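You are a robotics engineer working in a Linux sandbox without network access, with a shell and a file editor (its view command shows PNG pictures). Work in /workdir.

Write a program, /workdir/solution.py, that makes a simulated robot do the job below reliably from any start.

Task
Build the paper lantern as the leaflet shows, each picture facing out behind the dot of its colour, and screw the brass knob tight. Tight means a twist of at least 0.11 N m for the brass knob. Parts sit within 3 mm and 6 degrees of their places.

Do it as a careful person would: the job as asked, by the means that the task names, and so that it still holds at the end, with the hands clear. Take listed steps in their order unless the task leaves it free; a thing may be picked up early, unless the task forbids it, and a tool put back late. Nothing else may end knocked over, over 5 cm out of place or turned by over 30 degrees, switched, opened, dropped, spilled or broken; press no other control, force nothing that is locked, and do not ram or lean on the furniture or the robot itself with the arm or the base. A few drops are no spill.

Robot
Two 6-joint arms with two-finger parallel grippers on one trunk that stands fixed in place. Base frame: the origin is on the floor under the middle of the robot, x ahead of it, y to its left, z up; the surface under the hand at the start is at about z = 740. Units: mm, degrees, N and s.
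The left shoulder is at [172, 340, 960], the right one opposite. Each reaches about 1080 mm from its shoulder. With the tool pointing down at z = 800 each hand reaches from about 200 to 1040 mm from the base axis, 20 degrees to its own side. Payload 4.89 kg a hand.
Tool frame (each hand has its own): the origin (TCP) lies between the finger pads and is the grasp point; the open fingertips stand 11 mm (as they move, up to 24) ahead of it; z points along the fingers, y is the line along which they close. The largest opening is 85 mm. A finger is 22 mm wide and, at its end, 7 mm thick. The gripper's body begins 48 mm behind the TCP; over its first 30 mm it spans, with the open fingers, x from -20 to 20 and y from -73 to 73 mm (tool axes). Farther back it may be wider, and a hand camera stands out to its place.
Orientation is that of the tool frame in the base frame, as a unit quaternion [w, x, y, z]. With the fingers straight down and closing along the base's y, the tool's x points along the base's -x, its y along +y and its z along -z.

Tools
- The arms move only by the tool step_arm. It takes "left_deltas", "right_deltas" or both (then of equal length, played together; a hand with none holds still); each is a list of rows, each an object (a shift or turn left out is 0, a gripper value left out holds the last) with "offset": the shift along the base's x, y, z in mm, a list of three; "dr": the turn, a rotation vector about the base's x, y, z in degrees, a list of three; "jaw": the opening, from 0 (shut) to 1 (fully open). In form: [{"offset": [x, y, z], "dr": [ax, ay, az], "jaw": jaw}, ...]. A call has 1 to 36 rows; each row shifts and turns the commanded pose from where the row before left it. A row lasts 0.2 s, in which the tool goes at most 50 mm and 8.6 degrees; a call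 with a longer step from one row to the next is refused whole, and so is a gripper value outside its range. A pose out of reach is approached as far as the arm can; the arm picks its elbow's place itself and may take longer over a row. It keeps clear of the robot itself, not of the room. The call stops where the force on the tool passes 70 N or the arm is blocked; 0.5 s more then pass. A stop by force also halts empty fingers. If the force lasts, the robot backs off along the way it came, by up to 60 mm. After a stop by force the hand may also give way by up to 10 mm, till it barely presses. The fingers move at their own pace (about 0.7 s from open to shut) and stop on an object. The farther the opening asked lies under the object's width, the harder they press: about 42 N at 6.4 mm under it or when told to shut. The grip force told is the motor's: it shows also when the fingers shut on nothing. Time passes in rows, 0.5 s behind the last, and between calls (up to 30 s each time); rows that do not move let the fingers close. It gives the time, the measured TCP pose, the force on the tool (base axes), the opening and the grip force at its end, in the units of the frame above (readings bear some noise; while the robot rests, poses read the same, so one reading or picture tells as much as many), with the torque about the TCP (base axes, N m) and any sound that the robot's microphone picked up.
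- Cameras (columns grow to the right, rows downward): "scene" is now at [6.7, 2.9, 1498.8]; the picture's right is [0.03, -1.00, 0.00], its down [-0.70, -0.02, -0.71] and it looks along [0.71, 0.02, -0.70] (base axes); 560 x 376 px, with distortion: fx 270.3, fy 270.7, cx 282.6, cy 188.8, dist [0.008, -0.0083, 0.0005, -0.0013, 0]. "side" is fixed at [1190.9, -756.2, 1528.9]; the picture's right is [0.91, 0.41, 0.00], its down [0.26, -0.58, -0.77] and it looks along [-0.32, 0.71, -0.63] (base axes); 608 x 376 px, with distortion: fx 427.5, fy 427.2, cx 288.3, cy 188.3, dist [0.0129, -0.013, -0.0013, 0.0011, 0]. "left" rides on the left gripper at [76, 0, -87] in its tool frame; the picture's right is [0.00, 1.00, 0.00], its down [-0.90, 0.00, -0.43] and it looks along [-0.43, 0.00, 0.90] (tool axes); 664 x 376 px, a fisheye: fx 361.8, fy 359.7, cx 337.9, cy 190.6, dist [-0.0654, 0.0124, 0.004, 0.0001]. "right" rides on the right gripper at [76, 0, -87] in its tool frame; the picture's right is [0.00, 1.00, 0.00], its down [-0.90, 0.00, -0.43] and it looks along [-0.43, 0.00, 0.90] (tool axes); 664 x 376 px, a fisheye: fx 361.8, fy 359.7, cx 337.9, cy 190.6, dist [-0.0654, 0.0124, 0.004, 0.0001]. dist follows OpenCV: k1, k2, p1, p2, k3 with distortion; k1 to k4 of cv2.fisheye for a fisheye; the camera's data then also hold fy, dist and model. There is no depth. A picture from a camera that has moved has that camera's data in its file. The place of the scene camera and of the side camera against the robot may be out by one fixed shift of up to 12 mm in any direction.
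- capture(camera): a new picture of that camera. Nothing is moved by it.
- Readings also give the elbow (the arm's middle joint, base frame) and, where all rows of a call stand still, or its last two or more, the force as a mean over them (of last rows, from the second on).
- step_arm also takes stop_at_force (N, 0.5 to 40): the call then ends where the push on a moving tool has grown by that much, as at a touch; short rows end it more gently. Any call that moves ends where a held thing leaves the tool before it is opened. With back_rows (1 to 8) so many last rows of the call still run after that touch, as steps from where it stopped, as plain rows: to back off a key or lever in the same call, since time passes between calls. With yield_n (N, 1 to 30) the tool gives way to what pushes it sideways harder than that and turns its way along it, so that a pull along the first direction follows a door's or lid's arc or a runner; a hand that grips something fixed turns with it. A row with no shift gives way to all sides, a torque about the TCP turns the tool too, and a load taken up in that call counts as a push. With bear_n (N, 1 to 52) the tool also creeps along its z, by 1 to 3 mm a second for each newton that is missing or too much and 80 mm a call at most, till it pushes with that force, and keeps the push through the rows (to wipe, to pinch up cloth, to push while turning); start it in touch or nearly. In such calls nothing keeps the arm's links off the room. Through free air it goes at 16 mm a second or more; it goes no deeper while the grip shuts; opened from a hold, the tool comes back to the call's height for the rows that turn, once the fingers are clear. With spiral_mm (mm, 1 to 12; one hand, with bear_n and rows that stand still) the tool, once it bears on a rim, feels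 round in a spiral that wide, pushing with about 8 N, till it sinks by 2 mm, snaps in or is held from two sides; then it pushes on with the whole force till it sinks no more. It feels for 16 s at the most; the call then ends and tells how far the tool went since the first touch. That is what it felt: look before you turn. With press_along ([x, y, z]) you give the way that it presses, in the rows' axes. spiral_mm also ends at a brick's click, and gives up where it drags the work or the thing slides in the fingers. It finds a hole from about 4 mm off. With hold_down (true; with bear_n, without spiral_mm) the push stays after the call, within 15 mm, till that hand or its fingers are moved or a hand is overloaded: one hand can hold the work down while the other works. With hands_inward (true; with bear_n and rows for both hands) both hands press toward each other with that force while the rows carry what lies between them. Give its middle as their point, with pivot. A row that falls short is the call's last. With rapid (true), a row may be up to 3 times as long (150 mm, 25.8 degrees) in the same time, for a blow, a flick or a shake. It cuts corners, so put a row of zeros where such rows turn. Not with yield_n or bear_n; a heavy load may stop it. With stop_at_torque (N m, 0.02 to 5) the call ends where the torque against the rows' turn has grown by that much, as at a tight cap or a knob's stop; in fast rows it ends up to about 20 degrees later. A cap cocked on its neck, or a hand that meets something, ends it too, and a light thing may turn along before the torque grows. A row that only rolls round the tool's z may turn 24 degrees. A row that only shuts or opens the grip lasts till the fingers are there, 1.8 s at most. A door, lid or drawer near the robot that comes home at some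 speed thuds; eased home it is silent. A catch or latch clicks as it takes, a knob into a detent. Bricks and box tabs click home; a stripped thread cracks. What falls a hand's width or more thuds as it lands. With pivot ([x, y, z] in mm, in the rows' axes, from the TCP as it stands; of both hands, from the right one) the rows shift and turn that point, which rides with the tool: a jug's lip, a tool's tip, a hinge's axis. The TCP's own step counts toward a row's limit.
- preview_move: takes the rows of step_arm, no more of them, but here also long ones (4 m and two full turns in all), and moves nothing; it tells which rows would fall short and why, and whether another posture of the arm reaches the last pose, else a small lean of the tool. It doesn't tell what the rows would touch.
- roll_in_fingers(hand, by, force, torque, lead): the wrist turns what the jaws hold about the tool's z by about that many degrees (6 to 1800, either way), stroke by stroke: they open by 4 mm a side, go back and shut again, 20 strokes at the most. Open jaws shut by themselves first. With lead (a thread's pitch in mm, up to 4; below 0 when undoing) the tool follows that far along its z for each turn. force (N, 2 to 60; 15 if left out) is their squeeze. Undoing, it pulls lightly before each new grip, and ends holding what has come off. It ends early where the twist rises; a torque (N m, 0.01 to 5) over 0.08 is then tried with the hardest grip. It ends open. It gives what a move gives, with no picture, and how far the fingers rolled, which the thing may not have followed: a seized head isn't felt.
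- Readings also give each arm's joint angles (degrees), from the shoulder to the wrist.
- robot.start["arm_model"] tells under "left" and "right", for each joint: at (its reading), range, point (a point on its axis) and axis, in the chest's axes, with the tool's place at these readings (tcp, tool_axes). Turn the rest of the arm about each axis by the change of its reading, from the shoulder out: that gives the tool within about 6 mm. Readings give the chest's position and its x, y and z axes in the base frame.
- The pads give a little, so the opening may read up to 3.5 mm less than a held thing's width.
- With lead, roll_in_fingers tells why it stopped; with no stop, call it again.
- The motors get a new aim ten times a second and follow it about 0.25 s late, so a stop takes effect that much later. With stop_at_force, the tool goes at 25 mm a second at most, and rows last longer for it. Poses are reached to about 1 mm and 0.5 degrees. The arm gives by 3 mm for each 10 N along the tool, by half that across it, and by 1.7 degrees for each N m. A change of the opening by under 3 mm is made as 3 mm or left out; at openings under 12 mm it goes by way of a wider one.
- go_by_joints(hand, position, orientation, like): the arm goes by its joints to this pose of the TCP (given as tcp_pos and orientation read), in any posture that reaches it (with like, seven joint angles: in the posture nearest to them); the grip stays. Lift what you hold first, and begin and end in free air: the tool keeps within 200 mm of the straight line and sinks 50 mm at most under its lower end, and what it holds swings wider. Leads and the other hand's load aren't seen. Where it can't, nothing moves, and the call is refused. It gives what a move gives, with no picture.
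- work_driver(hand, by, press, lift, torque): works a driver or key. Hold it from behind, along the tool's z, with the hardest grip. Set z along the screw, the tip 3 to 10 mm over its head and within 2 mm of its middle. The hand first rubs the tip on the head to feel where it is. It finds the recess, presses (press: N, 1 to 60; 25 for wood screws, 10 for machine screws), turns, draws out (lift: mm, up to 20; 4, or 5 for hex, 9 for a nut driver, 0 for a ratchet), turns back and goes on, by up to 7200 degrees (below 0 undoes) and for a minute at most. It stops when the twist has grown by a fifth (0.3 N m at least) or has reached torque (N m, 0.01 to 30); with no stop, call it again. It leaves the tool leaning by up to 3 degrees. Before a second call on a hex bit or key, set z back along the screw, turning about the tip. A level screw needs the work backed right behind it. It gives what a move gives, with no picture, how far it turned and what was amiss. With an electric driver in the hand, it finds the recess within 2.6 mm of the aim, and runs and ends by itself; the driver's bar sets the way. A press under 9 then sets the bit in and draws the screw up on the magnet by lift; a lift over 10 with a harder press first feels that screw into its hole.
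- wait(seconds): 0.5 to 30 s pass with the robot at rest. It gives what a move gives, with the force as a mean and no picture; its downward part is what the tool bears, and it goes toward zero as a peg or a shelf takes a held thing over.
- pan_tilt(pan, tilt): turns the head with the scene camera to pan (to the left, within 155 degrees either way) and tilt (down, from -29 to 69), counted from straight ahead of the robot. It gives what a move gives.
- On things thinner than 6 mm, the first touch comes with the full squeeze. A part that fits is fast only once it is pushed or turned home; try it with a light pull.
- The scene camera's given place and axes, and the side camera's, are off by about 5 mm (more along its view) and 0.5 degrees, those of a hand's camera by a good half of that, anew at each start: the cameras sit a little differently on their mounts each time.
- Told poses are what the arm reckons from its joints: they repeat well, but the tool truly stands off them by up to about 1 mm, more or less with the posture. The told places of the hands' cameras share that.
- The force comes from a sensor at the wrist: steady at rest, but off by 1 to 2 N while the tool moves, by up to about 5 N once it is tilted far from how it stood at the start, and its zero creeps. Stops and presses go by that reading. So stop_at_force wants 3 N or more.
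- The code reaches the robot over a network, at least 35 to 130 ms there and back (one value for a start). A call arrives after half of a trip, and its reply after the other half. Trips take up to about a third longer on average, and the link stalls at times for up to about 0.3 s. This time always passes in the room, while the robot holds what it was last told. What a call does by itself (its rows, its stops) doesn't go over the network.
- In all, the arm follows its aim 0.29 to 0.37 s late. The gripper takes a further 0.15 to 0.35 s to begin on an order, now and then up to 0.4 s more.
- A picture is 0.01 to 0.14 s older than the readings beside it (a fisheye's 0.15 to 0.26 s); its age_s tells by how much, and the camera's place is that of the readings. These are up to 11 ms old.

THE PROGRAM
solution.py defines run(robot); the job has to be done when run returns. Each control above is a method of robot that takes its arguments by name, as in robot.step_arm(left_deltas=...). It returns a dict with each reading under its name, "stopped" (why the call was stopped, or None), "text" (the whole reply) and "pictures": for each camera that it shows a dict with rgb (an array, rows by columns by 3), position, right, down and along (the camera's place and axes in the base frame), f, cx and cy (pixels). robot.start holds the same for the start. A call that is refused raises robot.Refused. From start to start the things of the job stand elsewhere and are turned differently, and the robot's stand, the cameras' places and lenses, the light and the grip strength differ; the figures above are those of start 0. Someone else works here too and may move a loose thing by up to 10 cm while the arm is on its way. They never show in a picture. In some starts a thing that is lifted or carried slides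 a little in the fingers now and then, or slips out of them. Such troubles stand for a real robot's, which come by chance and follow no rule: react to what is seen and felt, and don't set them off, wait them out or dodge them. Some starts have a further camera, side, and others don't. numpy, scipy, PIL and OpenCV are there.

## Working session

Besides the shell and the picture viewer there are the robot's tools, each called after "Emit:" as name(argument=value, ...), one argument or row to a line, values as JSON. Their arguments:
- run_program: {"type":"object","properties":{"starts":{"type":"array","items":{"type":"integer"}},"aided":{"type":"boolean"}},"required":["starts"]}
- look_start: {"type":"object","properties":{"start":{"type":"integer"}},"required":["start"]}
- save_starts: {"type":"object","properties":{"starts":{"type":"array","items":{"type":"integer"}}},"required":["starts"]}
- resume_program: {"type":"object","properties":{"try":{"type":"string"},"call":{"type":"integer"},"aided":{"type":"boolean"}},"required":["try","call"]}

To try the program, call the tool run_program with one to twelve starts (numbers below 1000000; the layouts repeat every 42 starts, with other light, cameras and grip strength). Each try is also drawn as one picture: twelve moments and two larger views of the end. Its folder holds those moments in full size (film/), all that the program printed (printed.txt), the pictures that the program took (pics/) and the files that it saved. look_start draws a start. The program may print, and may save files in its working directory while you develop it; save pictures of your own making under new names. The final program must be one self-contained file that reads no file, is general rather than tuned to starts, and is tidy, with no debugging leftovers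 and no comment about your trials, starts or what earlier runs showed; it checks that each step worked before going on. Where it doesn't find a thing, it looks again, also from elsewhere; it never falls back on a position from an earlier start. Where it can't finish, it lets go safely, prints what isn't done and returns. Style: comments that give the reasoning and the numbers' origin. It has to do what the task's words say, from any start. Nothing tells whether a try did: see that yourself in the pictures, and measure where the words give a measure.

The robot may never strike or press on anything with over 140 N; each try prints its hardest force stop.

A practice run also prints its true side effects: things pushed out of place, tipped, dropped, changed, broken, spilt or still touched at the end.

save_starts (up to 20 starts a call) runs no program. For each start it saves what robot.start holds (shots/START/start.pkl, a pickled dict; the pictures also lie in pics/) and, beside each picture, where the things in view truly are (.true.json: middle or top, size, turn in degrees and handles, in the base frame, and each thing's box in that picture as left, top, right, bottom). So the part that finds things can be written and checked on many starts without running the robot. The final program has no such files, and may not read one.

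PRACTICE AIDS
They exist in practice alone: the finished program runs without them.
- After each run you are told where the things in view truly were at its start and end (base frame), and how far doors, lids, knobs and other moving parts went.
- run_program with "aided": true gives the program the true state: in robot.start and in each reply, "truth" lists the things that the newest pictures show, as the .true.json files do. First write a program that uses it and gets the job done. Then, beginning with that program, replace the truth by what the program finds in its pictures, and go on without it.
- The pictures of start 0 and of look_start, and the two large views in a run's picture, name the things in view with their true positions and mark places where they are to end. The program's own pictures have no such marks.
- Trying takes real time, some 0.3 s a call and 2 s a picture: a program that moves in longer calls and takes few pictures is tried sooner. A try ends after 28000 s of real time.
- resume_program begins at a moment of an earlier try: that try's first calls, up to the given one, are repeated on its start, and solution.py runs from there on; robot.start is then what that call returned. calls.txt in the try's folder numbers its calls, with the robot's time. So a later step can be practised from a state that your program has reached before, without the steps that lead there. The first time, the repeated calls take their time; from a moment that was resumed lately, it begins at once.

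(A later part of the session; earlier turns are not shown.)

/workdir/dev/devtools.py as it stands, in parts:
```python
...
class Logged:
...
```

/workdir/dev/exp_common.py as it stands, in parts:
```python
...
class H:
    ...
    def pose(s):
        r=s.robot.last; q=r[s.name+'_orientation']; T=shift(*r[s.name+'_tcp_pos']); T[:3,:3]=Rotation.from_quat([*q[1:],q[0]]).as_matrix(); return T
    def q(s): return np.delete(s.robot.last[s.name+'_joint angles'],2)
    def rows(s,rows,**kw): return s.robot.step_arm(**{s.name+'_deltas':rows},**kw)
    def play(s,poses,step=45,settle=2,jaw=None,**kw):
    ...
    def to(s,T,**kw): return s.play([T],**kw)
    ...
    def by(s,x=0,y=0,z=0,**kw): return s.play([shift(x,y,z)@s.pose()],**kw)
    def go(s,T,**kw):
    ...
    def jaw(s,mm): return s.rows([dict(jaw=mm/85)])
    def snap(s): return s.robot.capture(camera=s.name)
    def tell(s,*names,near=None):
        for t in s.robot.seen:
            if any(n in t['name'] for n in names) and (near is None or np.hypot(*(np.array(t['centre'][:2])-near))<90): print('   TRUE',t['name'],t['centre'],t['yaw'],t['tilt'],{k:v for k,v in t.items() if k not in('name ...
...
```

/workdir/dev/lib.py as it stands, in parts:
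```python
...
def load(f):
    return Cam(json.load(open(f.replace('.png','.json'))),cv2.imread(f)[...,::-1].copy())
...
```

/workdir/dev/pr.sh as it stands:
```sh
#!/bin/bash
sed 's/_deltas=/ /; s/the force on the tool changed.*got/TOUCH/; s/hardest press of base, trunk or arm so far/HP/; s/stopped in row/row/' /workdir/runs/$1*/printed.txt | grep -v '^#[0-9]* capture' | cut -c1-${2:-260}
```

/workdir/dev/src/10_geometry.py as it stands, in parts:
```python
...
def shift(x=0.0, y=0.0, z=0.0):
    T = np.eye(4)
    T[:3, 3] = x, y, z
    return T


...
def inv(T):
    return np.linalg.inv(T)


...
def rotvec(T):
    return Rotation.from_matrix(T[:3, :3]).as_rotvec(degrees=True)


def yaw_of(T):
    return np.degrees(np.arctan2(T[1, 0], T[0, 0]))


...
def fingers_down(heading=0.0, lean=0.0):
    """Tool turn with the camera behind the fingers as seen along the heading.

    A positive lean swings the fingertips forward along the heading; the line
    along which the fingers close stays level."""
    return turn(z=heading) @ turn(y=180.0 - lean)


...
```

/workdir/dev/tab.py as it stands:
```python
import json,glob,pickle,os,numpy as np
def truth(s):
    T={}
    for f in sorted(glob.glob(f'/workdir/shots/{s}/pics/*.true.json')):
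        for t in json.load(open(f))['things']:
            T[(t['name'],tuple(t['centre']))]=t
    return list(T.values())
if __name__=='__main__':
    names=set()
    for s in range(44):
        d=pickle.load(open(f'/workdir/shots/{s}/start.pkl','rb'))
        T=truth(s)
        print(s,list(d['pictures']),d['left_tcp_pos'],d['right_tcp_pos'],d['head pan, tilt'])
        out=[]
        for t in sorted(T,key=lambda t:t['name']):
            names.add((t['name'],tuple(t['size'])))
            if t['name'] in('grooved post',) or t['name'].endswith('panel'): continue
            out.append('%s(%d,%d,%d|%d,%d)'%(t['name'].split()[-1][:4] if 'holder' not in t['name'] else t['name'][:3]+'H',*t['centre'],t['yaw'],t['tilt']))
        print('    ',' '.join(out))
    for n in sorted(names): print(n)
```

Emit:
resume_program(
  try="015_start1",
  call=275,
  aided=true,
)

```text
start 1: the program ran to its end; ended at 688 s after 28 calls; force stops 0; side effects: an knob is still touched; picture: runs/016_start1/film.png
truly, at the start (base frame, mm): battery candle middle [641.0, -157.0, 765.0], turned 63.0 degrees; frosted glass chimney middle [563.0, 135.0, 773.0], turned -43.0 degrees; grooved post middle [629.0, 368.0, 812.0], turned 79.0 degrees; grooved post middle [579.0, 377.0, 812.0], turned -11.0 degrees; grooved post middle [530.0, 387.0, 812.0], turned -101.0 degrees; grooved post middle [481.0, 396.0, 812.0], turned -11.0 degrees; yellow ginkgo panel middle [720.0, -416.0, 800.0], turned 87.0 degrees; red maple panel middle [622.0, -387.0, 800.0], turned 88.0 degrees; green bamboo panel middle [714.0, -524.0, 800.0], turned 87.0 degrees; purple violet panel middle [626.0, -279.0, 800.0], turned 88.0 degrees; top frame middle [784.0, -239.0, 745.0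], turned -8.0 degrees; lantern lid middle [877.0, 287.0, 757.0], turned 98.0 degrees; brass knob middle [773.0, 138.0, 751.0], turned -155.0 degrees; panel holder middle [624.0, -333.0, 754.0], turned 88.0 degrees; leaflet middle [401.0, -86.0, 873.0], turned 90.0 degrees; post holder middle [555.0, 382.0, 749.0], turned 79.0 degrees
truly, at the end (base frame, mm): grooved post middle [797.0, -100.0, 813.0], turned 90.0 degrees; grooved post middle [797.0, -4.0, 813.0], turned 180.0 degrees; grooved post middle [701.0, -4.0, 813.0], turned -90.0 degrees; grooved post middle [701.0, -100.0, 813.0], turned 0.0 degrees; yellow ginkgo panel middle [797.0, -52.0, 813.0], turned 90.0 degrees; green bamboo panel middle [701.0, -52.0, 813.0], turned -90.0 degrees; purple violet panel middle [749.0, -100.0, 812.0], turned 0.0 degrees; top frame middle [748.0, -54.0, 874.0], turned 0.0 degrees; lantern lid middle [748.0, -55.0, 890.0], turned 90.0 degrees; brass knob middle [748.0, -55.0, 914.0], turned 49.0 degrees; iron lantern base middle [750.0, -50.0, 753.0], turned 90.0 degrees; panel holder middle [624.0, -333.0, 754.0], turned 88.0 degrees; leaflet middle [401.0, -86.0, 873.0], turned 90.0 degrees; panel holder middle [717.0, -470.0, 754.0], turned 87.0 degrees
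1362
#9 t=672  left_deltas=10 rows stop_at_torque=0.08 -> [748.1, -53.8, 927.9] F[0.8, 0.9, 1.6] T[-0.12, 0.03, 0.02] gap 24.9/39.7  
#10 capture left
   TRUE lantern lid [748.0, -54.0, 890.0] 88.0 0 
   TRUE brass knob [748.0, -54.0, 914.0] 47.0 0 
-20.980206765889523
#11 t=674  left_deltas=4 rows -> [748.0, -55.2, 927.7] F[1.1, 1.1, 2.2] T[-0.17, 0.05, 0.03] gap 24.9/39.8  
-20.98093844282042
#12 capture left
   TRUE lantern lid [748.0, -55.0, 890.0] 88.0 0 
   TRUE brass knob [748.0, -55.0, 914.0] 47.0 0 
#13 t=676  left_deltas=4 rows -> [747.3, -55.7, 928.2] F[0.9, 0.9, 2.6] T[-0.17, 0.06, 0.03] gap 24.9/39.8  
-20.980206765889523
#14 capture left
   TRUE lantern lid [747.0, -56.0, 891.0] 88.0 0 
   TRUE brass knob [747.0, -56.0, 915.0] 47.0 0 
#15 t=677  left_deltas=4 rows -> [747.2, -56.6, 928.2] F[0.8, 1.0, 2.9] T[-0.15, 0.05, 0.05] gap 24.9/39.7  
-20.98022003925298
#16 capture left
   TRUE lantern lid [747.0, -57.0, 891.0] 88.0 0 
   TRUE brass knob [747.0, -57.0, 915.0] 48.0 1 
#17 t=679  left_deltas=4 rows -> [746.1, -57.4, 928.7] F[0.9, 1.4, 2.7] T[-0.19, 0.11, 0.05] gap 24.9/39.7  
-21.434343253432374
#18 capture left
   TRUE lantern lid [746.0, -57.0, 891.0] 88.0 1 
   TRUE brass knob [746.0, -57.0, 915.0] 47.0 1 
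#19 t=681  left_deltas=4 rows -> [745.4, -58.5, 928.6] F[0.8, 1.6, 2.6] T[-0.13, 0.09, 0.06] gap 24.9/39.8  
-21.435987415617525
#20 capture left
   TRUE lantern lid [746.0, -58.0, 891.0] 88.0 1 
   TRUE brass knob [746.0, -58.0, 915.0] 47.0 1 
#21 t=682  left_deltas=4 rows -> [745.5, -59.8, 929.0] F[0.9, 1.9, 5.6] T[-0.08, 0.06, 0.13] gap 24.9/39.7  
-21.568847602644183
#22 capture left
   TRUE lantern lid [746.0, -59.0, 891.0] 88.0 1 
   TRUE brass knob [746.0, -60.0, 916.0] 47.0 1 
#23 t=684  left_deltas=4 rows -> [744.9, -59.9, 929.1] F[0.9, 2.1, 5.3] T[-0.1, 0.01, 0.13] gap 24.9/39.4  
-21.568847602644183
#24 capture left
   TRUE lantern lid [745.0, -59.0, 892.0] 88.0 1 
   TRUE brass knob [745.0, -60.0, 916.0] 47.0 1 
#25 t=686  left_deltas=4 rows -> [744.2, -61.4, 929.3] F[1.1, 1.8, 5.2] T[-0.06, 0.06, 0.13] gap 24.9/39.9  
-21.908382085969354
#26 capture left
   TRUE lantern lid [744.0, -60.0, 892.0] 88.0 1 
   TRUE brass knob [744.0, -61.0, 916.0] 47.0 2 
#27 t=688  left_deltas=1 rows -> [744.2, -61.0, 929.3] F[0.4, 0.5, -0.3] T[-0.01, 0.04, -0.02] gap 38.1/0.1  
#28 capture left
   TRUE top frame [748.0, -54.0, 874.0] 0.0 0 
   TRUE lantern lid [748.0, -55.0, 890.0] 90.0 0 
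   TRUE brass knob [748.0, -55.0, 914.0] 49.0 0
```

```bash
cd /workdir; bash dev/pr.sh 016 400
```

```text
#1 t=667  left 18 rows -> [749.6, -50.8, 927.3] F[-0.2, 0.2, -0.3] T[-0.01, -0.02, 0.0] gap 37.5/0.1  
#2 t=668  left 15 rows -> [749.4, -51.9, 927.0] F[0.0, 0.5, -0.4] T[-0.07, 0.01, 0.0] gap 37.5/0.1  
#3 t=669  left 1 rows -> [749.4, -51.9, 927.1] F[0.2, 0.6, -0.2] T[-0.01, -0.02, 0.01] gap 24.9/39.3  
   TRUE lantern lid [749.0, -52.0, 890.0] 88.0 0 
   TRUE brass knob [749.0, -52.0, 914.0] 48.0 0 
#5 t=670  left 10 rows stop_at_torque=0.08 -> [748.4, -52.7, 927.5] F[0.3, 0.5, -0.3] T[-0.02, -0.01, 0.0] gap 24.9/39.3  
   TRUE lantern lid [749.0, -53.0, 890.0] 88.0 0 
   TRUE brass knob [749.0, -53.0, 914.0] 48.0 0 
-20.62090575811362
#7 t=671  left 10 rows stop_at_torque=0.08 -> [748.9, -53.2, 927.5] F[0.2, 0.9, 0.2] T[-0.05, -0.05, 0.0] gap 24.9/39.8  
   TRUE lantern lid [749.0, -53.0, 890.0] 88.0 0 
   TRUE brass knob [749.0, -53.0, 914.0] 48.0 0 
-20.62090575811362
#9 t=672  left 10 rows stop_at_torque=0.08 -> [748.1, -53.8, 927.9] F[0.8, 0.9, 1.6] T[-0.12, 0.03, 0.02] gap 24.9/39.7  
   TRUE lantern lid [748.0, -54.0, 890.0] 88.0 0 
   TRUE brass knob [748.0, -54.0, 914.0] 47.0 0 
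-20.980206765889523
#11 t=674  left 4 rows -> [748.0, -55.2, 927.7] F[1.1, 1.1, 2.2] T[-0.17, 0.05, 0.03] gap 24.9/39.8  
-20.98093844282042
   TRUE lantern lid [748.0, -55.0, 890.0] 88.0 0 
   TRUE brass knob [748.0, -55.0, 914.0] 47.0 0 
#13 t=676  left 4 rows -> [747.3, -55.7, 928.2] F[0.9, 0.9, 2.6] T[-0.17, 0.06, 0.03] gap 24.9/39.8  
-20.980206765889523
   TRUE lantern lid [747.0, -56.0, 891.0] 88.0 0 
   TRUE brass knob [747.0, -56.0, 915.0] 47.0 0 
#15 t=677  left 4 rows -> [747.2, -56.6, 928.2] F[0.8, 1.0, 2.9] T[-0.15, 0.05, 0.05] gap 24.9/39.7  
-20.98022003925298
   TRUE lantern lid [747.0, -57.0, 891.0] 88.0 0 
   TRUE brass knob [747.0, -57.0, 915.0] 48.0 1 
#17 t=679  left 4 rows -> [746.1, -57.4, 928.7] F[0.9, 1.4, 2.7] T[-0.19, 0.11, 0.05] gap 24.9/39.7  
-21.434343253432374
   TRUE lantern lid [746.0, -57.0, 891.0] 88.0 1 
   TRUE brass knob [746.0, -57.0, 915.0] 47.0 1 
#19 t=681  left 4 rows -> [745.4, -58.5, 928.6] F[0.8, 1.6, 2.6] T[-0.13, 0.09, 0.06] gap 24.9/39.8  
-21.435987415617525
   TRUE lantern lid [746.0, -58.0, 891.0] 88.0 1 
   TRUE brass knob [746.0, -58.0, 915.0] 47.0 1 
#21 t=682  left 4 rows -> [745.5, -59.8, 929.0] F[0.9, 1.9, 5.6] T[-0.08, 0.06, 0.13] gap 24.9/39.7  
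-21.568847602644183
   TRUE lantern lid [746.0, -59.0, 891.0] 88.0 1 
   TRUE brass knob [746.0, -60.0, 916.0] 47.0 1 
#23 t=684  left 4 rows -> [744.9, -59.9, 929.1] F[0.9, 2.1, 5.3] T[-0.1, 0.01, 0.13] gap 24.9/39.4  
-21.568847602644183
   TRUE lantern lid [745.0, -59.0, 892.0] 88.0 1 
   TRUE brass knob [745.0, -60.0, 916.0] 47.0 1 
#25 t=686  left 4 rows -> [744.2, -61.4, 929.3] F[1.1, 1.8, 5.2] T[-0.06, 0.06, 0.13] gap 24.9/39.9  
-21.908382085969354
   TRUE lantern lid [744.0, -60.0, 892.0] 88.0 1 
   TRUE brass knob [744.0, -61.0, 916.0] 47.0 2 
#27 t=688  left 1 rows -> [744.2, -61.0, 929.3] F[0.4, 0.5, -0.3] T[-0.01, 0.04, -0.02] gap 38.1/0.1  
   TRUE top frame [748.0, -54.0, 874.0] 0.0 0 
   TRUE lantern lid [748.0, -55.0, 890.0] 90.0 0 
   TRUE brass knob [748.0, -55.0, 914.0] 49.0 0 
```

```bash
cd /workdir; cat > solution.py <<'EOF'
exec(open('/workdir/dev/exp_common.py').read())
def run(robot):
    robot=Logged(robot,True); L,R=H(robot,'left'),H(robot,'right')
    T=shift(750.2,-49.8,924)@fingers_down(60)
    L.by(z=30); L.go(shift(z=30)@T,jaw=38); L.to(T); print(L.q()); L.jaw(15); L.snap(); L.tell('knob','lid')
    for k in range(3):
        r=L.rows([dict(dr=[0,0,-4])]*10,stop_at_torque=0.08); L.snap(); L.tell('knob','lid'); print(yaw_of(L.pose()))
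        if r['stopped']: break
    for k in range(12):
        r=L.rows([dict(dr=[0,0,-2]),{},{},{}]); print(yaw_of(L.pose())); L.snap(); L.tell('knob','lid')
        if abs(r['left_wrist_torque'][2])>0.45: break
    L.jaw(38); L.snap(); L.tell('knob','lid','frame')
EOF
```

```text
(no output)
```

Emit:
resume_program(
  try="015_start1",
  call=275,
  aided=true,
)

```text
start 1: the program ran to its end; ended at 693 s after 24 calls; force stops 0; side effects: none; picture: runs/017_start1/film.png
truly, at the start (base frame, mm): battery candle middle [641.0, -157.0, 765.0], turned 63.0 degrees; frosted glass chimney middle [563.0, 135.0, 773.0], turned -43.0 degrees; grooved post middle [629.0, 368.0, 812.0], turned 79.0 degrees; grooved post middle [579.0, 377.0, 812.0], turned -11.0 degrees; grooved post middle [530.0, 387.0, 812.0], turned -101.0 degrees; grooved post middle [481.0, 396.0, 812.0], turned -11.0 degrees; yellow ginkgo panel middle [720.0, -416.0, 800.0], turned 87.0 degrees; red maple panel middle [622.0, -387.0, 800.0], turned 88.0 degrees; green bamboo panel middle [714.0, -524.0, 800.0], turned 87.0 degrees; purple violet panel middle [626.0, -279.0, 800.0], turned 88.0 degrees; top frame middle [784.0, -239.0, 745.0], turned -8.0 degrees; lantern lid middle [877.0, 287.0, 757.0], turned 98.0 degrees; brass knob middle [773.0, 138.0, 751.0], turned -155.0 degrees; panel holder middle [624.0, -333.0, 754.0], turned 88.0 degrees; leaflet middle [401.0, -86.0, 873.0], turned 90.0 degrees; post holder middle [555.0, 382.0, 749.0], turned 79.0 degrees
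truly, at the end (base frame, mm): grooved post middle [798.0, -98.0, 812.0], turned 90.0 degrees; grooved post middle [798.0, -2.0, 812.0], turned 180.0 degrees; grooved post middle [702.0, -2.0, 812.0], turned -90.0 degrees; grooved post middle [702.0, -98.0, 812.0], turned 0.0 degrees; yellow ginkgo panel middle [798.0, -51.0, 812.0], turned 89.0 degrees; green bamboo panel middle [702.0, -49.0, 812.0], turned -91.0 degrees; purple violet panel middle [749.0, -98.0, 812.0], turned 0.0 degrees; top frame middle [750.0, -50.0, 874.0], turned -1.0 degrees; lantern lid middle [750.0, -50.0, 889.0], turned 88.0 degrees; brass knob middle [750.0, -50.0, 914.0], turned 35.0 degrees; iron lantern base middle [750.0, -50.0, 753.0], turned 90.0 degrees; panel holder middle [624.0, -333.0, 754.0], turned 88.0 degrees; leaflet middle [401.0, -86.0, 873.0], turned 90.0 degrees
, 0.01, 0.01] gap 24.3/38.9  
#6 capture left
   TRUE lantern lid [750.0, -50.0, 890.0] 88.0 0 
   TRUE brass knob [750.0, -50.0, 914.0] 48.0 0 
#7 t=680  left_deltas=10 rows stop_at_torque=0.08 -> [749.4, -50.0, 923.7] F[0.2, 0.3, -0.3] T[-0.02, -0.01, 0.0] gap 24.3/38.8 stopped in row 3 (left hand): the torque grew by the amount asked; the commanded pose is now the measured one 
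#8 capture left
   TRUE lantern lid [750.0, -50.0, 890.0] 90.0 0 
   TRUE brass knob [750.0, -50.0, 914.0] 46.0 0 
-122.10254414545801
#9 t=681  left_deltas=4 rows -> [749.4, -50.1, 923.7] F[0.3, 0.8, -0.2] T[-0.1, 0.05, 0.02] gap 24.3/38.6  
-123.79462326036187
#10 capture left
   TRUE lantern lid [750.0, -50.0, 890.0] 88.0 0 
   TRUE brass knob [750.0, -50.0, 914.0] 44.0 0 
#11 t=683  left_deltas=4 rows -> [749.4, -50.1, 923.9] F[0.5, -0.1, 0.5] T[0.0, 0.09, 0.16] gap 24.3/39.0  
-125.48632295823329
#12 capture left
   TRUE lantern lid [750.0, -50.0, 890.0] 87.0 0 
   TRUE brass knob [750.0, -50.0, 914.0] 42.0 0 
#13 t=684  left_deltas=4 rows -> [749.4, -50.0, 923.9] F[-0.5, 0.4, -0.1] T[-0.06, -0.06, 0.19] gap 24.3/38.8  
-127.27995299788316
#14 capture left
   TRUE lantern lid [750.0, -50.0, 890.0] 87.0 0 
   TRUE brass knob [750.0, -50.0, 914.0] 40.0 0 
#15 t=686  left_deltas=4 rows -> [749.5, -50.0, 923.9] F[0.1, 0.0, -0.2] T[-0.01, 0.03, 0.21] gap 24.3/38.4  
-129.3295186123401
#16 capture left
   TRUE lantern lid [750.0, -50.0, 890.0] 87.0 0 
   TRUE brass knob [750.0, -50.0, 914.0] 38.0 0 
#17 t=688  left_deltas=4 rows -> [749.5, -50.0, 923.9] F[0.5, 0.0, 0.5] T[0.0, 0.08, 0.19] gap 24.3/38.6  
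-131.33029444741607
#18 capture left
   TRUE lantern lid [750.0, -50.0, 890.0] 87.0 0 
   TRUE brass knob [750.0, -50.0, 914.0] 36.0 0 
#19 t=689  left_deltas=4 rows -> [749.5, -50.0, 923.9] F[0.0, -0.1, 0.3] T[0.01, 0.01, 0.2] gap 24.3/38.6  
-133.482522882102
#20 capture left
   TRUE lantern lid [750.0, -50.0, 890.0] 87.0 0 
   TRUE brass knob [750.0, -50.0, 914.0] 34.0 0 
#21 t=691  left_deltas=4 rows -> [749.5, -49.9, 924.0] F[0.1, 0.3, 0.6] T[-0.03, 0.03, 0.48] gap 24.3/39.1  
-134.82203290143465
#22 capture left
   TRUE lantern lid [750.0, -50.0, 890.0] 86.0 0 
   TRUE brass knob [750.0, -50.0, 914.0] 33.0 0 
#23 t=692  left_deltas=1 rows -> [749.5, -49.9, 924.0] F[0.2, 0.0, 0.4] T[0.01, 0.04, 0.0] gap 37.5/0.1  
#24 capture left
   TRUE top frame [750.0, -50.0, 874.0] -1.0 0 
   TRUE lantern lid [750.0, -50.0, 889.0] 88.0 0 
   TRUE brass knob [750.0, -50.0, 914.0] 35.0 0
```

```bash
cd /workdir; bash dev/pr.sh 017 400
```

```text
#1 t=667  left 3 rows -> [750.3, -49.1, 955.5] F[-0.1, 0.4, -0.8] T[-0.06, 0.0, 0.0] gap 37.5/0.0  
#2 t=674  left 36 rows -> [750.5, -49.4, 953.0] F[0.2, 0.4, -0.7] T[-0.06, 0.04, 0.01] gap 37.5/0.1  
#3 t=676  left 1 rows -> [750.5, -49.4, 953.0] F[0.3, 0.3, -0.6] T[-0.04, 0.05, 0.01] gap 37.5/0.1  
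#4 t=677  left 3 rows -> [749.3, -50.1, 923.5] F[0.1, 0.2, 0.4] T[-0.04, 0.01, 0.01] gap 37.5/0.1  
[25.1 52.2 45.8 97.9 90.2 85.3]
#5 t=678  left 1 rows -> [749.4, -50.1, 923.7] F[0.4, 0.0, 0.5] T[-0.04, 0.01, 0.01] gap 24.3/38.9  
   TRUE lantern lid [750.0, -50.0, 890.0] 88.0 0 
   TRUE brass knob [750.0, -50.0, 914.0] 48.0 0 
#7 t=680  left 10 rows stop_at_torque=0.08 -> [749.4, -50.0, 923.7] F[0.2, 0.3, -0.3] T[-0.02, -0.01, 0.0] gap 24.3/38.8 row 3 (left hand): the torque grew by the amount asked; the commanded pose is now the measured one 
   TRUE lantern lid [750.0, -50.0, 890.0] 90.0 0 
   TRUE brass knob [750.0, -50.0, 914.0] 46.0 0 
-122.10254414545801
#9 t=681  left 4 rows -> [749.4, -50.1, 923.7] F[0.3, 0.8, -0.2] T[-0.1, 0.05, 0.02] gap 24.3/38.6  
-123.79462326036187
   TRUE lantern lid [750.0, -50.0, 890.0] 88.0 0 
   TRUE brass knob [750.0, -50.0, 914.0] 44.0 0 
#11 t=683  left 4 rows -> [749.4, -50.1, 923.9] F[0.5, -0.1, 0.5] T[0.0, 0.09, 0.16] gap 24.3/39.0  
-125.48632295823329
   TRUE lantern lid [750.0, -50.0, 890.0] 87.0 0 
   TRUE brass knob [750.0, -50.0, 914.0] 42.0 0 
#13 t=684  left 4 rows -> [749.4, -50.0, 923.9] F[-0.5, 0.4, -0.1] T[-0.06, -0.06, 0.19] gap 24.3/38.8  
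-127.27995299788316
   TRUE lantern lid [750.0, -50.0, 890.0] 87.0 0 
   TRUE brass knob [750.0, -50.0, 914.0] 40.0 0 
#15 t=686  left 4 rows -> [749.5, -50.0, 923.9] F[0.1, 0.0, -0.2] T[-0.01, 0.03, 0.21] gap 24.3/38.4  
-129.3295186123401
   TRUE lantern lid [750.0, -50.0, 890.0] 87.0 0 
   TRUE brass knob [750.0, -50.0, 914.0] 38.0 0 
#17 t=688  left 4 rows -> [749.5, -50.0, 923.9] F[0.5, 0.0, 0.5] T[0.0, 0.08, 0.19] gap 24.3/38.6  
-131.33029444741607
   TRUE lantern lid [750.0, -50.0, 890.0] 87.0 0 
   TRUE brass knob [750.0, -50.0, 914.0] 36.0 0 
#19 t=689  left 4 rows -> [749.5, -50.0, 923.9] F[0.0, -0.1, 0.3] T[0.01, 0.01, 0.2] gap 24.3/38.6  
-133.482522882102
   TRUE lantern lid [750.0, -50.0, 890.0] 87.0 0 
   TRUE brass knob [750.0, -50.0, 914.0] 34.0 0 
#21 t=691  left 4 rows -> [749.5, -49.9, 924.0] F[0.1, 0.3, 0.6] T[-0.03, 0.03, 0.48] gap 24.3/39.1  
-134.82203290143465
   TRUE lantern lid [750.0, -50.0, 890.0] 86.0 0 
   TRUE brass knob [750.0, -50.0, 914.0] 33.0 0 
#23 t=692  left 1 rows -> [749.5, -49.9, 924.0] F[0.2, 0.0, 0.4] T[0.01, 0.04, 0.0] gap 37.5/0.1  
   TRUE top frame [750.0, -50.0, 874.0] -1.0 0 
   TRUE lantern lid [750.0, -50.0, 889.0] 88.0 0 
   TRUE brass knob [750.0, -50.0, 914.0] 35.0 0 
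```

```bash
cd /workdir; cat dev/tab.py; cat > /tmp/d.py <<'EOF'
import sys,json,pickle,numpy as np,cv2
sys.path.insert(0,'/workdir/dev')
from tab import truth
B=json.load(open('dev/bases.json'))
print(type(B), list(B.items())[:3] if isinstance(B,dict) else B[:3])
for s in range(42):
    t=truth(s); st=pickle.load(open('shots/%d/start.pkl'%s,'rb'))
    b=B[str(s)] if isinstance(B,dict) else B[s]
    f=lambda n:' '.join('%d,%d/%d'%(x['centre'][0],x['centre'][1],x['yaw']) for x in t if n in x['name'])
    print(s,'B',b,'leaf',f('leaflet'),'| ph',f('post holder'),'| pan',f('panel holder'),'| fr',f('frame'),'| L',np.round(st['left_tcp_pos']).astype(int),'R',np.round(st['right_tcp_pos']).astype(int))
EOF
python /tmp/d.py
```

```text
import json,glob,pickle,os,numpy as np
def truth(s):
    T={}
    for f in sorted(glob.glob(f'/workdir/shots/{s}/pics/*.true.json')):
        for t in json.load(open(f))['things']:
            T[(t['name'],tuple(t['centre']))]=t
    return list(T.values())
if __name__=='__main__':
    names=set()
    for s in range(44):
        d=pickle.load(open(f'/workdir/shots/{s}/start.pkl','rb'))
        T=truth(s)
        print(s,list(d['pictures']),d['left_tcp_pos'],d['right_tcp_pos'],d['head pan, tilt'])
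        out=[]
        for t in sorted(T,key=lambda t:t['name']):
            names.add((t['name'],tuple(t['size'])))
            if t['name'] in('grooved post',) or t['name'].endswith('panel'): continue
            out.append('%s(%d,%d,%d|%d,%d)'%(t['name'].split()[-1][:4] if 'holder' not in t['name'] else t['name'][:3]+'H',*t['centre'],t['yaw'],t['tilt']))
        print('    ',' '.join(out))
    for n in sorted(names): print(n)
<class 'dict'> [('0', [850, 0]), ('1', [750, -50]), ('2', [700, 50])]
0 B [850, 0] leaf 524,-43/87 | ph  | pan 702,-345/99 798,-397/89 | fr 1047,-208/-6 | L [305 534 986] R [ 665 -223 1020]
1 B [750, -50] leaf 401,-86/90 | ph 555,382/79 | pan 624,-333/88 | fr 784,-239/-8 | L [ 583  230 1001] R [ 565 -245  984]
2 B [700, 50] leaf 340,-5/90 | ph  | pan 598,-292/96 510,-198/92 | fr 842,-224/-178 | L [ 505  244 1061] R [ 616 -218 1077]
3 B [750, -100] leaf 412,-121/93 | ph  | pan 604,-456/93 692,-473/93 | fr 818,-344/-22 | L [ 601   78 1021] R [ 512 -338 1024]
4 B [750, 0] leaf 398,56/87 | ph  | pan 607,-259/87 689,-395/92 | fr 860,-340/150 | L [511 230 998] R [ 653 -282  998]
5 B [800, 50] leaf 446,35/87 | ph  | pan 665,-269/84 779,-369/84 | fr 972,-147/-128 | L [ 551  252 1042] R [ 688 -186  985]
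6 B [750, -100] leaf 397,-61/95 | ph 722,229/85 | pan 595,-379/79 | fr 823,-257/77 | L [ 550  105 1069] R [ 522 -368 1063]
7 B [750, -100] leaf 416,-113/92 | ph 680,353/84 | pan 574,-378/97 | fr 791,-253/178 | L [577 152 995] R [ 585 -353 1030]
8 B [800, -100] leaf  | ph 741,364/71 | pan 665,-396/81 745,-470/90 | fr 938,-364/-172 | L [ 681  340 1039] R [ 651 -319 1064]
9 B [800, -100] leaf 478,-176/90 | ph  | pan 629,-323/89 701,-430/87 | fr 836,-309/30 | L [ 330  500 1023] R [ 629 -332 1035]
10 B [650, 0] leaf  | ph 739,-450/-70 | pan 608,420/-69 | fr 496,177/-117 | L [ 572  236 1069] R [ 609 -243 1044]
11 B [850, 0] leaf 493,-23/93 | ph  | pan 695,-236/106 802,-369/92 | fr 967,-306/-142 | L [ 556  337 1040] R [ 518 -214 1030]
12 B [850, -50] leaf 510,-121/87 | ph  | pan 681,-367/83 934,-441/66 | fr 1052,-129/165 | L [ 296  517 1012] R [ 707 -298 1015]
13 B [850, 0] leaf 498,81/87 | ph 720,415/92 | pan 597,-297/95 | fr 952,-196/-63 | L [ 586  276 1016] R [ 575 -246 1037]
14 B [700, -50] leaf 350,-17/87 | ph 679,324/82 | pan 503,-378/65 | fr 771,-215/116 | L [ 524  199 1020] R [ 416 -228  983]
15 B [800, -50] leaf 475,-172/96 | ph 712,405/95 | pan 647,-410/88 | fr 916,-228/-45 | L [ 624  245 1016] R [ 650 -207 1053]
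16 B [750, -100] leaf 397,-187/96 | ph  | pan 561,-391/87 682,-459/87 | fr 833,-364/-141 | L [ 538  157 1088] R [ 566 -412 1074]
17 B [800, -50] leaf 438,-149/92 | ph 864,358/82 | pan 656,-289/96 | fr 902,-239/-23 | L [677 179 997] R [ 618 -238 1033]
18 B [850, 0] leaf 501,43/93 | ph  | pan 685,-327/63 795,-370/90 | fr 1028,-196/134 | L [ 406  603 1028] R [ 519 -212 1007]
19 B [800, -50] leaf 461,-2/94 | ph 678,322/119 | pan 674,-240/91 | fr 921,-306/63 | L [ 719  341 1013] R [ 520 -209 1018]
20 B [750, -50] leaf 407,-150/91 | ph  | pan 592,-369/103 704,-417/92 | fr 904,-325/125 | L [ 540  150 1010] R [ 654 -278 1036]
21 B [800, -100] leaf  | ph 843,284/108 | pan 671,-380/89 785,-520/87 | fr 924,-301/-161 | L [ 672  269 1050] R [ 665 -406 1027]
22 B [750, 0] leaf 421,-138/92 | ph 777,298/76 | pan 547,-302/92 | fr 738,-154/93 | L [ 628  283 1010] R [ 517 -215 1016]
23 B [800, 50] leaf 457,11/83 | ph 788,512/72 | pan 665,-221/93 | fr 872,-139/-140 | L [ 669  378 1046] R [ 551 -103 1062]
24 B [700, -50] leaf  | ph  | pan 619,-447/75 470,-356/59 | fr 916,-330/26 | L [ 622  112 1034] R [ 610 -409 1066]
25 B [800, -50] leaf 457,41/82 | ph  | pan 572,-349/59 763,-405/97 | fr 894,-321/-88 | L [ 549  114 1072] R [ 638 -299  984]
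26 B [850, 50] leaf 491,47/94 | ph 804,509/111 | pan 666,-275/99 | fr 856,-143/12 | L [ 614  346 1083] R [ 520 -210 1047]
27 B [850, 50] leaf 522,5/94 | ph  | pan 716,-168/94 796,-335/94 | fr 960,-182/136 | L [507 324 984] R [ 677 -231 1038]
28 B [800, 0] leaf 455,51/89 | ph 764,326/63 | pan 650,-310/81 | fr 907,-203/-132 | L [ 588  263 1021] R [ 595 -161  982]
29 B [850, -50] leaf 494,-87/91 | ph  | pan 722,-320/92 802,-345/92 | fr 971,-221/175 | L [ 665  245 1012] R [ 700 -337  987]
30 B [800, 0] leaf  | ph  | pan 595,-293/105 697,-351/92 | fr 1004,-271/-91 | L [ 310  535 1012] R [ 623 -277 1045]
31 B [850, 0] leaf 500,-48/92 | ph 844,473/97 | pan 677,-170/74 | fr 707,22/4 | L [ 650  282 1027] R [ 638 -200 1070]
32 B [850, 0] leaf 503,5/85 | ph 811,385/104 | pan 711,-185/86 | fr 864,-202/91 | L [ 527  192 1026] R [ 508 -236 1010]
33 B [800, -50] leaf 435,-144/89 | ph  | pan 601,-362/77 714,-380/84 | fr 886,-231/-43 | L [ 536  164 1066] R [ 558 -304 1052]
34 B [700, -100] leaf  | ph  | pan 544,-297/94 759,-463/64 | fr 891,-203/-75 | L [ 626  219 1070] R [ 653 -282  964]
35 B [900, -50] leaf 559,-102/93 | ph  | pan 715,-383/95 | fr 946,-257/92 | L [ 318  507 1079] R [ 476 -296 1004]
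36 B [700, 50] leaf 355,67/96 | ph  | pan 704,-334/125 557,-200/94 | fr 792,-135/1 | L [ 565  268 1008] R [ 653 -282 1008]
37 B [800, 50] leaf 454,153/86 | ph 833,507/112 | pan 549,-200/111 | fr 702,-118/180 | L [ 611  371 1013] R [ 536 -163 1054]
38 B [750, 0] leaf 400,-74/95 | ph 748,411/91 | pan 565,-241/105 | fr 850,-239/172 | L [ 608  383 1011] R [ 523 -202  997]
39 B [800, -100] leaf 436,-111/88 | ph  | pan 605,-344/94 742,-379/96 | fr 1017,-289/-124 | L [ 533  175 1038] R [ 618 -264 1020]
40 B [900, -100] leaf 531,-86/91 | ph  | pan 721,-383/79 862,-518/109 | fr 1065,-238/4 | L [ 311  498 1020] R [ 660 -328 1081]
41 B [700, -50] leaf 375,18/92 | ph  | pan 574,-251/89 645,-420/90 | fr 840,-323/18 | L [ 599  175 1030] R [ 653 -282 1031]
```

```bash
cd /workdir; cat > solution.py <<'EOF'
exec(open('/workdir/dev/exp_common.py').read())
def run(robot):
    robot=Logged(robot,False); L,R=H(robot,'left'),H(robot,'right')
    np.set_printoptions(precision=2)
    A=L.pose(); T=shift(750,-20,980)@fingers_down(30)
    L.play([shift(z=60)@A,shift(z=50)@T,T])
    def err(tag): 
        P=L.pose(); print(tag,P[:3,3]-T[:3,3],rotvec(P@inv(T)))
    err('arrive')
    for k in range(3): L.rows([{}]*3); err('still')
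    for d in ([0,0,5],[0,0,5],[0,0,5],[0,0,20],[0,0,20],[5,0,0],[5,0,0],[-5,0,0],[0,5,0],[0,5,0],[0,-5,0],[0,0,2],[0,0,2]):
        L.rows([dict(offset=d),{},dict(offset=[-v for v in d]),{},{}]); err(d)
    for k in range(3):
        L.rows([dict(offset=[0,0,10]),{}]+[dict(offset=[0,0,-1])]*10+[{},{}]); err('slow')
    for k in range(8):
        T=shift(z=-1)@T; L.rows([dict(offset=[0,0,-1]),{},{}]); err('step down')
    for k in range(8):
        T=shift(x=0.25)@T; L.rows([dict(offset=[0.25,0,0]),{},{}]); err('step x')
    for k in range(8):
        T=shift(y=0.25)@T; L.rows([dict(offset=[0,0.25,0]),{},{}]); err('step y')
    for k in range(3):
        L.rows([dict(offset=[0,0,10]),{}]+[dict(offset=[0,0,-1])]*10+[{},{}],stop_at_force=5); err('slow saf')
    print(robot.last['text'])
EOF
```

```text
(no output)
```

Emit:
run_program(
  starts=[1,45],
)

```text
start 1: the program ran to its end; ended at 85 s after 47 calls; force stops 0; side effects: none; picture: runs/018_start1/film.png
truly, at the start (base frame, mm): battery candle middle [641.0, -157.0, 765.0], turned 63.0 degrees; frosted glass chimney middle [563.0, 135.0, 773.0], turned -43.0 degrees; grooved post middle [629.0, 368.0, 812.0], turned 79.0 degrees; grooved post middle [579.0, 377.0, 812.0], turned -11.0 degrees; grooved post middle [530.0, 387.0, 812.0], turned -101.0 degrees; grooved post middle [481.0, 396.0, 812.0], turned -11.0 degrees; yellow ginkgo panel middle [720.0, -416.0, 800.0], turned 87.0 degrees; red maple panel middle [622.0, -387.0, 800.0], turned 88.0 degrees; green bamboo panel middle [714.0, -524.0, 800.0], turned 87.0 degrees; purple violet panel middle [626.0, -279.0, 800.0], turned 88.0 degrees; top frame middle [784.0, -239.0, 745.0], turned -8.0 degrees; lantern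 lid middle [877.0, 287.0, 757.0], turned 98.0 degrees; brass knob middle [773.0, 138.0, 751.0], turned -155.0 degrees; panel holder middle [624.0, -333.0, 754.0], turned 88.0 degrees; leaflet middle [401.0, -86.0, 873.0], turned 90.0 degrees; post holder middle [555.0, 382.0, 749.0], turned 79.0 degrees
truly, at the end (base frame, mm): battery candle middle [641.0, -157.0, 765.0], turned 63.0 degrees; frosted glass chimney middle [563.0, 135.0, 773.0], turned -43.0 degrees; grooved post middle [629.0, 368.0, 812.0], turned 79.0 degrees; grooved post middle [579.0, 377.0, 812.0], turned -11.0 degrees; grooved post middle [530.0, 387.0, 812.0], turned -101.0 degrees; grooved post middle [481.0, 396.0, 812.0], turned -11.0 degrees; yellow ginkgo panel middle [720.0, -416.0, 800.0], turned 87.0 degrees; red maple panel middle [622.0, -387.0, 800.0], turned 88.0 degrees; green bamboo panel middle [714.0, -524.0, 800.0], turned 87.0 degrees; purple violet panel middle [626.0, -279.0, 800.0], turned 88.0 degrees; top frame middle [784.0, -239.0, 745.0], turned -8.0 degrees; lantern lid middle [877.0, 287.0, 757.0], turned 98.0 degrees; brass knob middle [773.0, 138.0, 751.0], turned -155.0 degrees; iron lantern base middle [750.0, -50.0, 753.0], turned 90.0 degrees; panel holder middle [624.0, -333.0, 754.0], turned 88.0 degrees; leaflet middle [401.0, -86.0, 873.0], turned 90.0 degrees
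0.3 -0.3] [-0.14  0.08  0.02]
[0, 5, 0] [ 0.   0.5 -0.2] [-0.14  0.08  0.02]
[0, 5, 0] [0.  0.4 0.2] [-0.14  0.08  0.02]
[0, -5, 0] [-0.4  0.3 -0.1] [-0.14  0.08  0.02]
[0, 0, 2] [-0.4  0.3  0.2] [-0.14  0.08  0.02]
[0, 0, 2] [-0.4  0.3  0. ] [-0.14  0.08  0.02]
slow [-0.3  0.4  0.3] [-0.14  0.08  0.02]
slow [-0.3  0.5  0.3] [-0.14  0.08  0.02]
slow [-0.2  0.6 -0.1] [-0.14  0.08  0.02]
step down [-0.1  0.5 -0.1] [-0.14  0.08  0.02]
step down [-0.2  0.8 -0.1] [-0.14  0.08  0.02]
step down [0.  0.5 0. ] [-0.14  0.08  0.02]
step down [-0.1  0.4 -0.1] [-0.14  0.08  0.02]
step down [-0.2  0.7  0. ] [-0.14  0.08  0.02]
step down [-0.2  0.9 -0.2] [-0.14  0.08  0.02]
step down [-0.2  0.7 -0.1] [-0.14  0.08  0.02]
step down [ 0.   0.7 -0.1] [-0.14  0.08  0.02]
step x [-0.25  0.7   0.  ] [-0.14  0.08  0.02]
step x [-0.6  0.7  0. ] [-0.14  0.08  0.02]
step x [-0.85  0.7   0.  ] [-0.14  0.08  0.02]
step x [ 0.   0.7 -0.1] [-0.14  0.08  0.02]
step x [-0.25  0.7   0.  ] [-0.14  0.08  0.02]
step x [-0.5  0.6  0. ] [-0.14  0.08  0.02]
step x [-0.85  0.6   0.  ] [-0.14  0.08  0.02]
step x [-1.   0.6  0. ] [-0.14  0.08  0.02]
step y [-1.    0.45  0.  ] [-0.14  0.08  0.02]
step y [-1.   0.1  0. ] [-0.14  0.08  0.02]
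step y [-1.   -0.15  0.  ] [-0.14  0.08  0.02]
step y [-0.3  0.1  0.1] [-0.14  0.08  0.02]
step y [-0.3  -0.15  0.1 ] [-0.14  0.08  0.02]
step y [-0.3 -0.4  0.1] [-0.14  0.08  0.02]
step y [-0.4   0.15  0.1 ] [-0.14  0.08  0.02]
step y [-0.4 -0.1  0.1] [-0.14  0.08  0.02]
slow saf [-0.4  0.   0.1] [-0.14  0.08  0.02]
slow saf [-0.4  0.1 -0.1] [-0.14  0.08  0.02]
slow saf [-0.4  0.2  0. ] [-0.14  0.08  0.02]
clock: 85.2
left_tcp_pos: [751.6, -17.8, 972.0]
left_orientation: [-0.001, -0.259, 0.966, -0.001]
left_ft_force: [0.1, 0.1, 0.1]
left_mean force: [0.06, 0.1, 0.12]
left_wrist_torque: [-0.01, 0.01, 0.01]
left_finger_gap: 85.2
left_grip_force: 0.0
left_joint angles: [22.8, 48.2, 0.0, 46.1, 94.2, 89.8, 52.8]
left_elbow: [349.2, 290.9, 1243.0]
right_tcp_pos: [565.2, -245.0, 984.2]
right_orientation: [0.0, -0.001, 1.0, -0.001]
right_ft_force: [-0.4, 0.0, 0.2]
right_mean force: [-0.45, -0.18, 0.2]
right_wrist_torque: [0.02, -0.07, 0.01]
right_finger_gap: 85.2
right_grip_force: 0.1
right_joint angles: [4.6, 7.8, 0.0, 105.4, 113.2, 90.1, 4.6]
right_elbow: [117.0, -407.9, 1381.2]
left joints allow a turn about the tool's z of: [220.0, -120.0]
chest position: [-0.1, 0.1, 960.0]
chest axes: [[1.0, 0.0, 0.0], [0.0, 1.0, 0.0], [0.0, 0.0, 1.0]]
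head pan, tilt: [-3.9, 49.7]

start 45: the program ran to its end; ended at 82 s after 47 calls; force stops 0; side effects: none; picture: runs/018_start45/film.png
truly, at the start (base frame, mm): battery candle middle [569.0, -170.0, 765.0], turned 98.0 degrees; frosted glass chimney middle [805.0, 84.0, 773.0], turned -101.0 degrees; grooved post middle [693.0, 358.0, 812.0], turned 126.0 degrees; grooved post middle [653.0, 328.0, 812.0], turned 36.0 degrees; grooved post middle [612.0, 298.0, 812.0], turned -54.0 degrees; grooved post middle [572.0, 269.0, 812.0], turned 36.0 degrees; yellow ginkgo panel middle [689.0, -419.0, 800.0], turned 93.0 degrees; red maple panel middle [607.0, -510.0, 800.0], turned 93.0 degrees; green bamboo panel middle [694.0, -527.0, 800.0], turned 93.0 degrees; purple violet panel middle [601.0, -402.0, 800.0], turned 93.0 degrees; top frame middle [818.0, -344.0, 745.0], turned -22.0 degrees; lantern lid middle [622.0, 45.0, 757.0], turned -54.0 degrees; brass knob middle [732.0, 28.0, 751.0], turned 169.0 degrees; panel holder middle [604.0, -456.0, 754.0], turned 93.0 degrees; panel holder middle [692.0, -473.0, 754.0], turned 93.0 degrees; post holder middle [632.0, 313.0, 749.0], turned 126.0 degrees
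truly, at the end (base frame, mm): battery candle middle [569.0, -170.0, 765.0], turned 98.0 degrees; frosted glass chimney middle [805.0, 84.0, 773.0], turned -101.0 degrees; grooved post middle [693.0, 358.0, 812.0], turned 126.0 degrees; grooved post middle [653.0, 328.0, 812.0], turned 36.0 degrees; grooved post middle [612.0, 298.0, 812.0], turned -54.0 degrees; grooved post middle [572.0, 269.0, 812.0], turned 36.0 degrees; yellow ginkgo panel middle [689.0, -419.0, 800.0], turned 93.0 degrees; red maple panel middle [607.0, -510.0, 800.0], turned 93.0 degrees; green bamboo panel middle [694.0, -527.0, 800.0], turned 93.0 degrees; purple violet panel middle [601.0, -402.0, 800.0], turned 93.0 degrees; top frame middle [818.0, -344.0, 745.0], turned -22.0 degrees; lantern lid middle [622.0, 45.0, 757.0], turned -54.0 degrees; brass knob middle [732.0, 28.0, 751.0], turned 169.0 degrees; iron lantern base middle [750.0, -100.0, 753.0], turned 90.0 degrees; panel holder middle [604.0, -456.0, 754.0], turned 93.0 degrees; panel holder middle [692.0, -473.0, 754.0], turned 93.0 degrees
.06  0.22  0.02]
[0, 5, 0] [-0.4 -0.1  0. ] [-0.06  0.22  0.02]
[0, 5, 0] [-0.4 -0.1  0.1] [-0.06  0.22  0.02]
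[0, -5, 0] [-0.6 -0.2  0.1] [-0.06  0.22  0.02]
[0, 0, 2] [-0.6 -0.3  0.2] [-0.06  0.22  0.02]
[0, 0, 2] [-0.6 -0.3  0.3] [-0.06  0.22  0.02]
slow [ 0.2 -0.3 -0.3] [-0.06  0.22  0.02]
slow [-0.1 -0.2  0.4] [-0.06  0.22  0.02]
slow [ 0.  -0.2  0.3] [-0.06  0.22  0.02]
step down [ 0.2 -0.2  0.2] [-0.06  0.22  0.02]
step down [ 0.4 -0.3  0.3] [-0.06  0.22  0.02]
step down [ 0.2 -0.2  0.3] [-0.06  0.22  0.02]
step down [ 0.2 -0.5  0.1] [-0.06  0.22  0.02]
step down [ 0.1 -0.2  0.4] [-0.06  0.22  0.02]
step down [ 0.3 -0.1  0.5] [-0.06  0.22  0.02]
step down [ 0.1 -0.1  0.3] [-0.06  0.22  0.02]
step down [ 0.1 -0.2  0.4] [-0.06  0.22  0.02]
step x [-0.15 -0.2   0.5 ] [-0.06  0.22  0.02]
step x [-0.4 -0.2  0.5] [-0.06  0.22  0.02]
step x [-0.65 -0.2   0.5 ] [-0.06  0.22  0.02]
step x [-0.9 -0.2  0.5] [-0.06  0.22  0.02]
step x [-0.25 -0.2   0.3 ] [-0.06  0.22  0.02]
step x [-0.5 -0.2  0.4] [-0.06  0.22  0.02]
step x [-0.75 -0.2   0.4 ] [-0.06  0.22  0.02]
step x [-1.  -0.2  0.4] [-0.06  0.22  0.02]
step y [-1.   -0.45  0.4 ] [-0.06  0.22  0.02]
step y [-0.6  0.   0.6] [-0.06  0.22  0.02]
step y [-0.6  -0.25  0.6 ] [-0.06  0.22  0.02]
step y [-0.6 -0.5  0.6] [-0.06  0.22  0.02]
step y [-0.6  -0.75  0.6 ] [-0.06  0.22  0.02]
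step y [-0.6 -1.   0.6] [-0.06  0.22  0.02]
step y [-0.3   0.05  0.6 ] [-0.06  0.22  0.02]
step y [-0.3 -0.2  0.5] [-0.06  0.22  0.02]
slow saf [-0.2 -0.2  0.4] [-0.06  0.22  0.02]
slow saf [-0.1 -0.1  0.3] [-0.06  0.22  0.02]
slow saf [-0.1 -0.1  0.1] [-0.06  0.22  0.02]
clock: 82.0
left_tcp_pos: [751.9, -18.1, 972.1]
left_orientation: [-0.002, -0.259, 0.966, 0.0]
left_ft_force: [-0.2, 0.1, 0.6]
left_mean force: [-0.19, -0.03, 0.69]
left_wrist_torque: [-0.02, -0.03, 0.0]
left_finger_gap: 85.1
left_grip_force: 0.0
left_joint angles: [22.9, 48.3, 0.0, 45.9, 94.1, 89.8, 52.9]
left_elbow: [350.0, 290.0, 1243.1]
right_tcp_pos: [647.9, -388.9, 1004.4]
right_orientation: [0.0, 0.0, 1.0, -0.001]
right_ft_force: [-0.5, 0.2, -0.2]
right_mean force: [-0.44, 0.31, -0.33]
right_wrist_torque: [-0.03, -0.06, -0.01]
right_finger_gap: 85.1
right_grip_force: 0.0
right_joint angles: [-10.1, 13.9, 0.0, 94.9, 108.9, 90.1, -10.1]
right_elbow: [161.9, -431.1, 1373.2]
left joints allow a turn about the tool's z of: [220.0, -120.0]
chest position: [0.0, 0.1, 960.0]
chest axes: [[1.0, 0.0, 0.0], [0.0, 1.0, 0.0], [0.0, 0.0, 1.0]]
head pan, tilt: [-11.1, 37.9]
```

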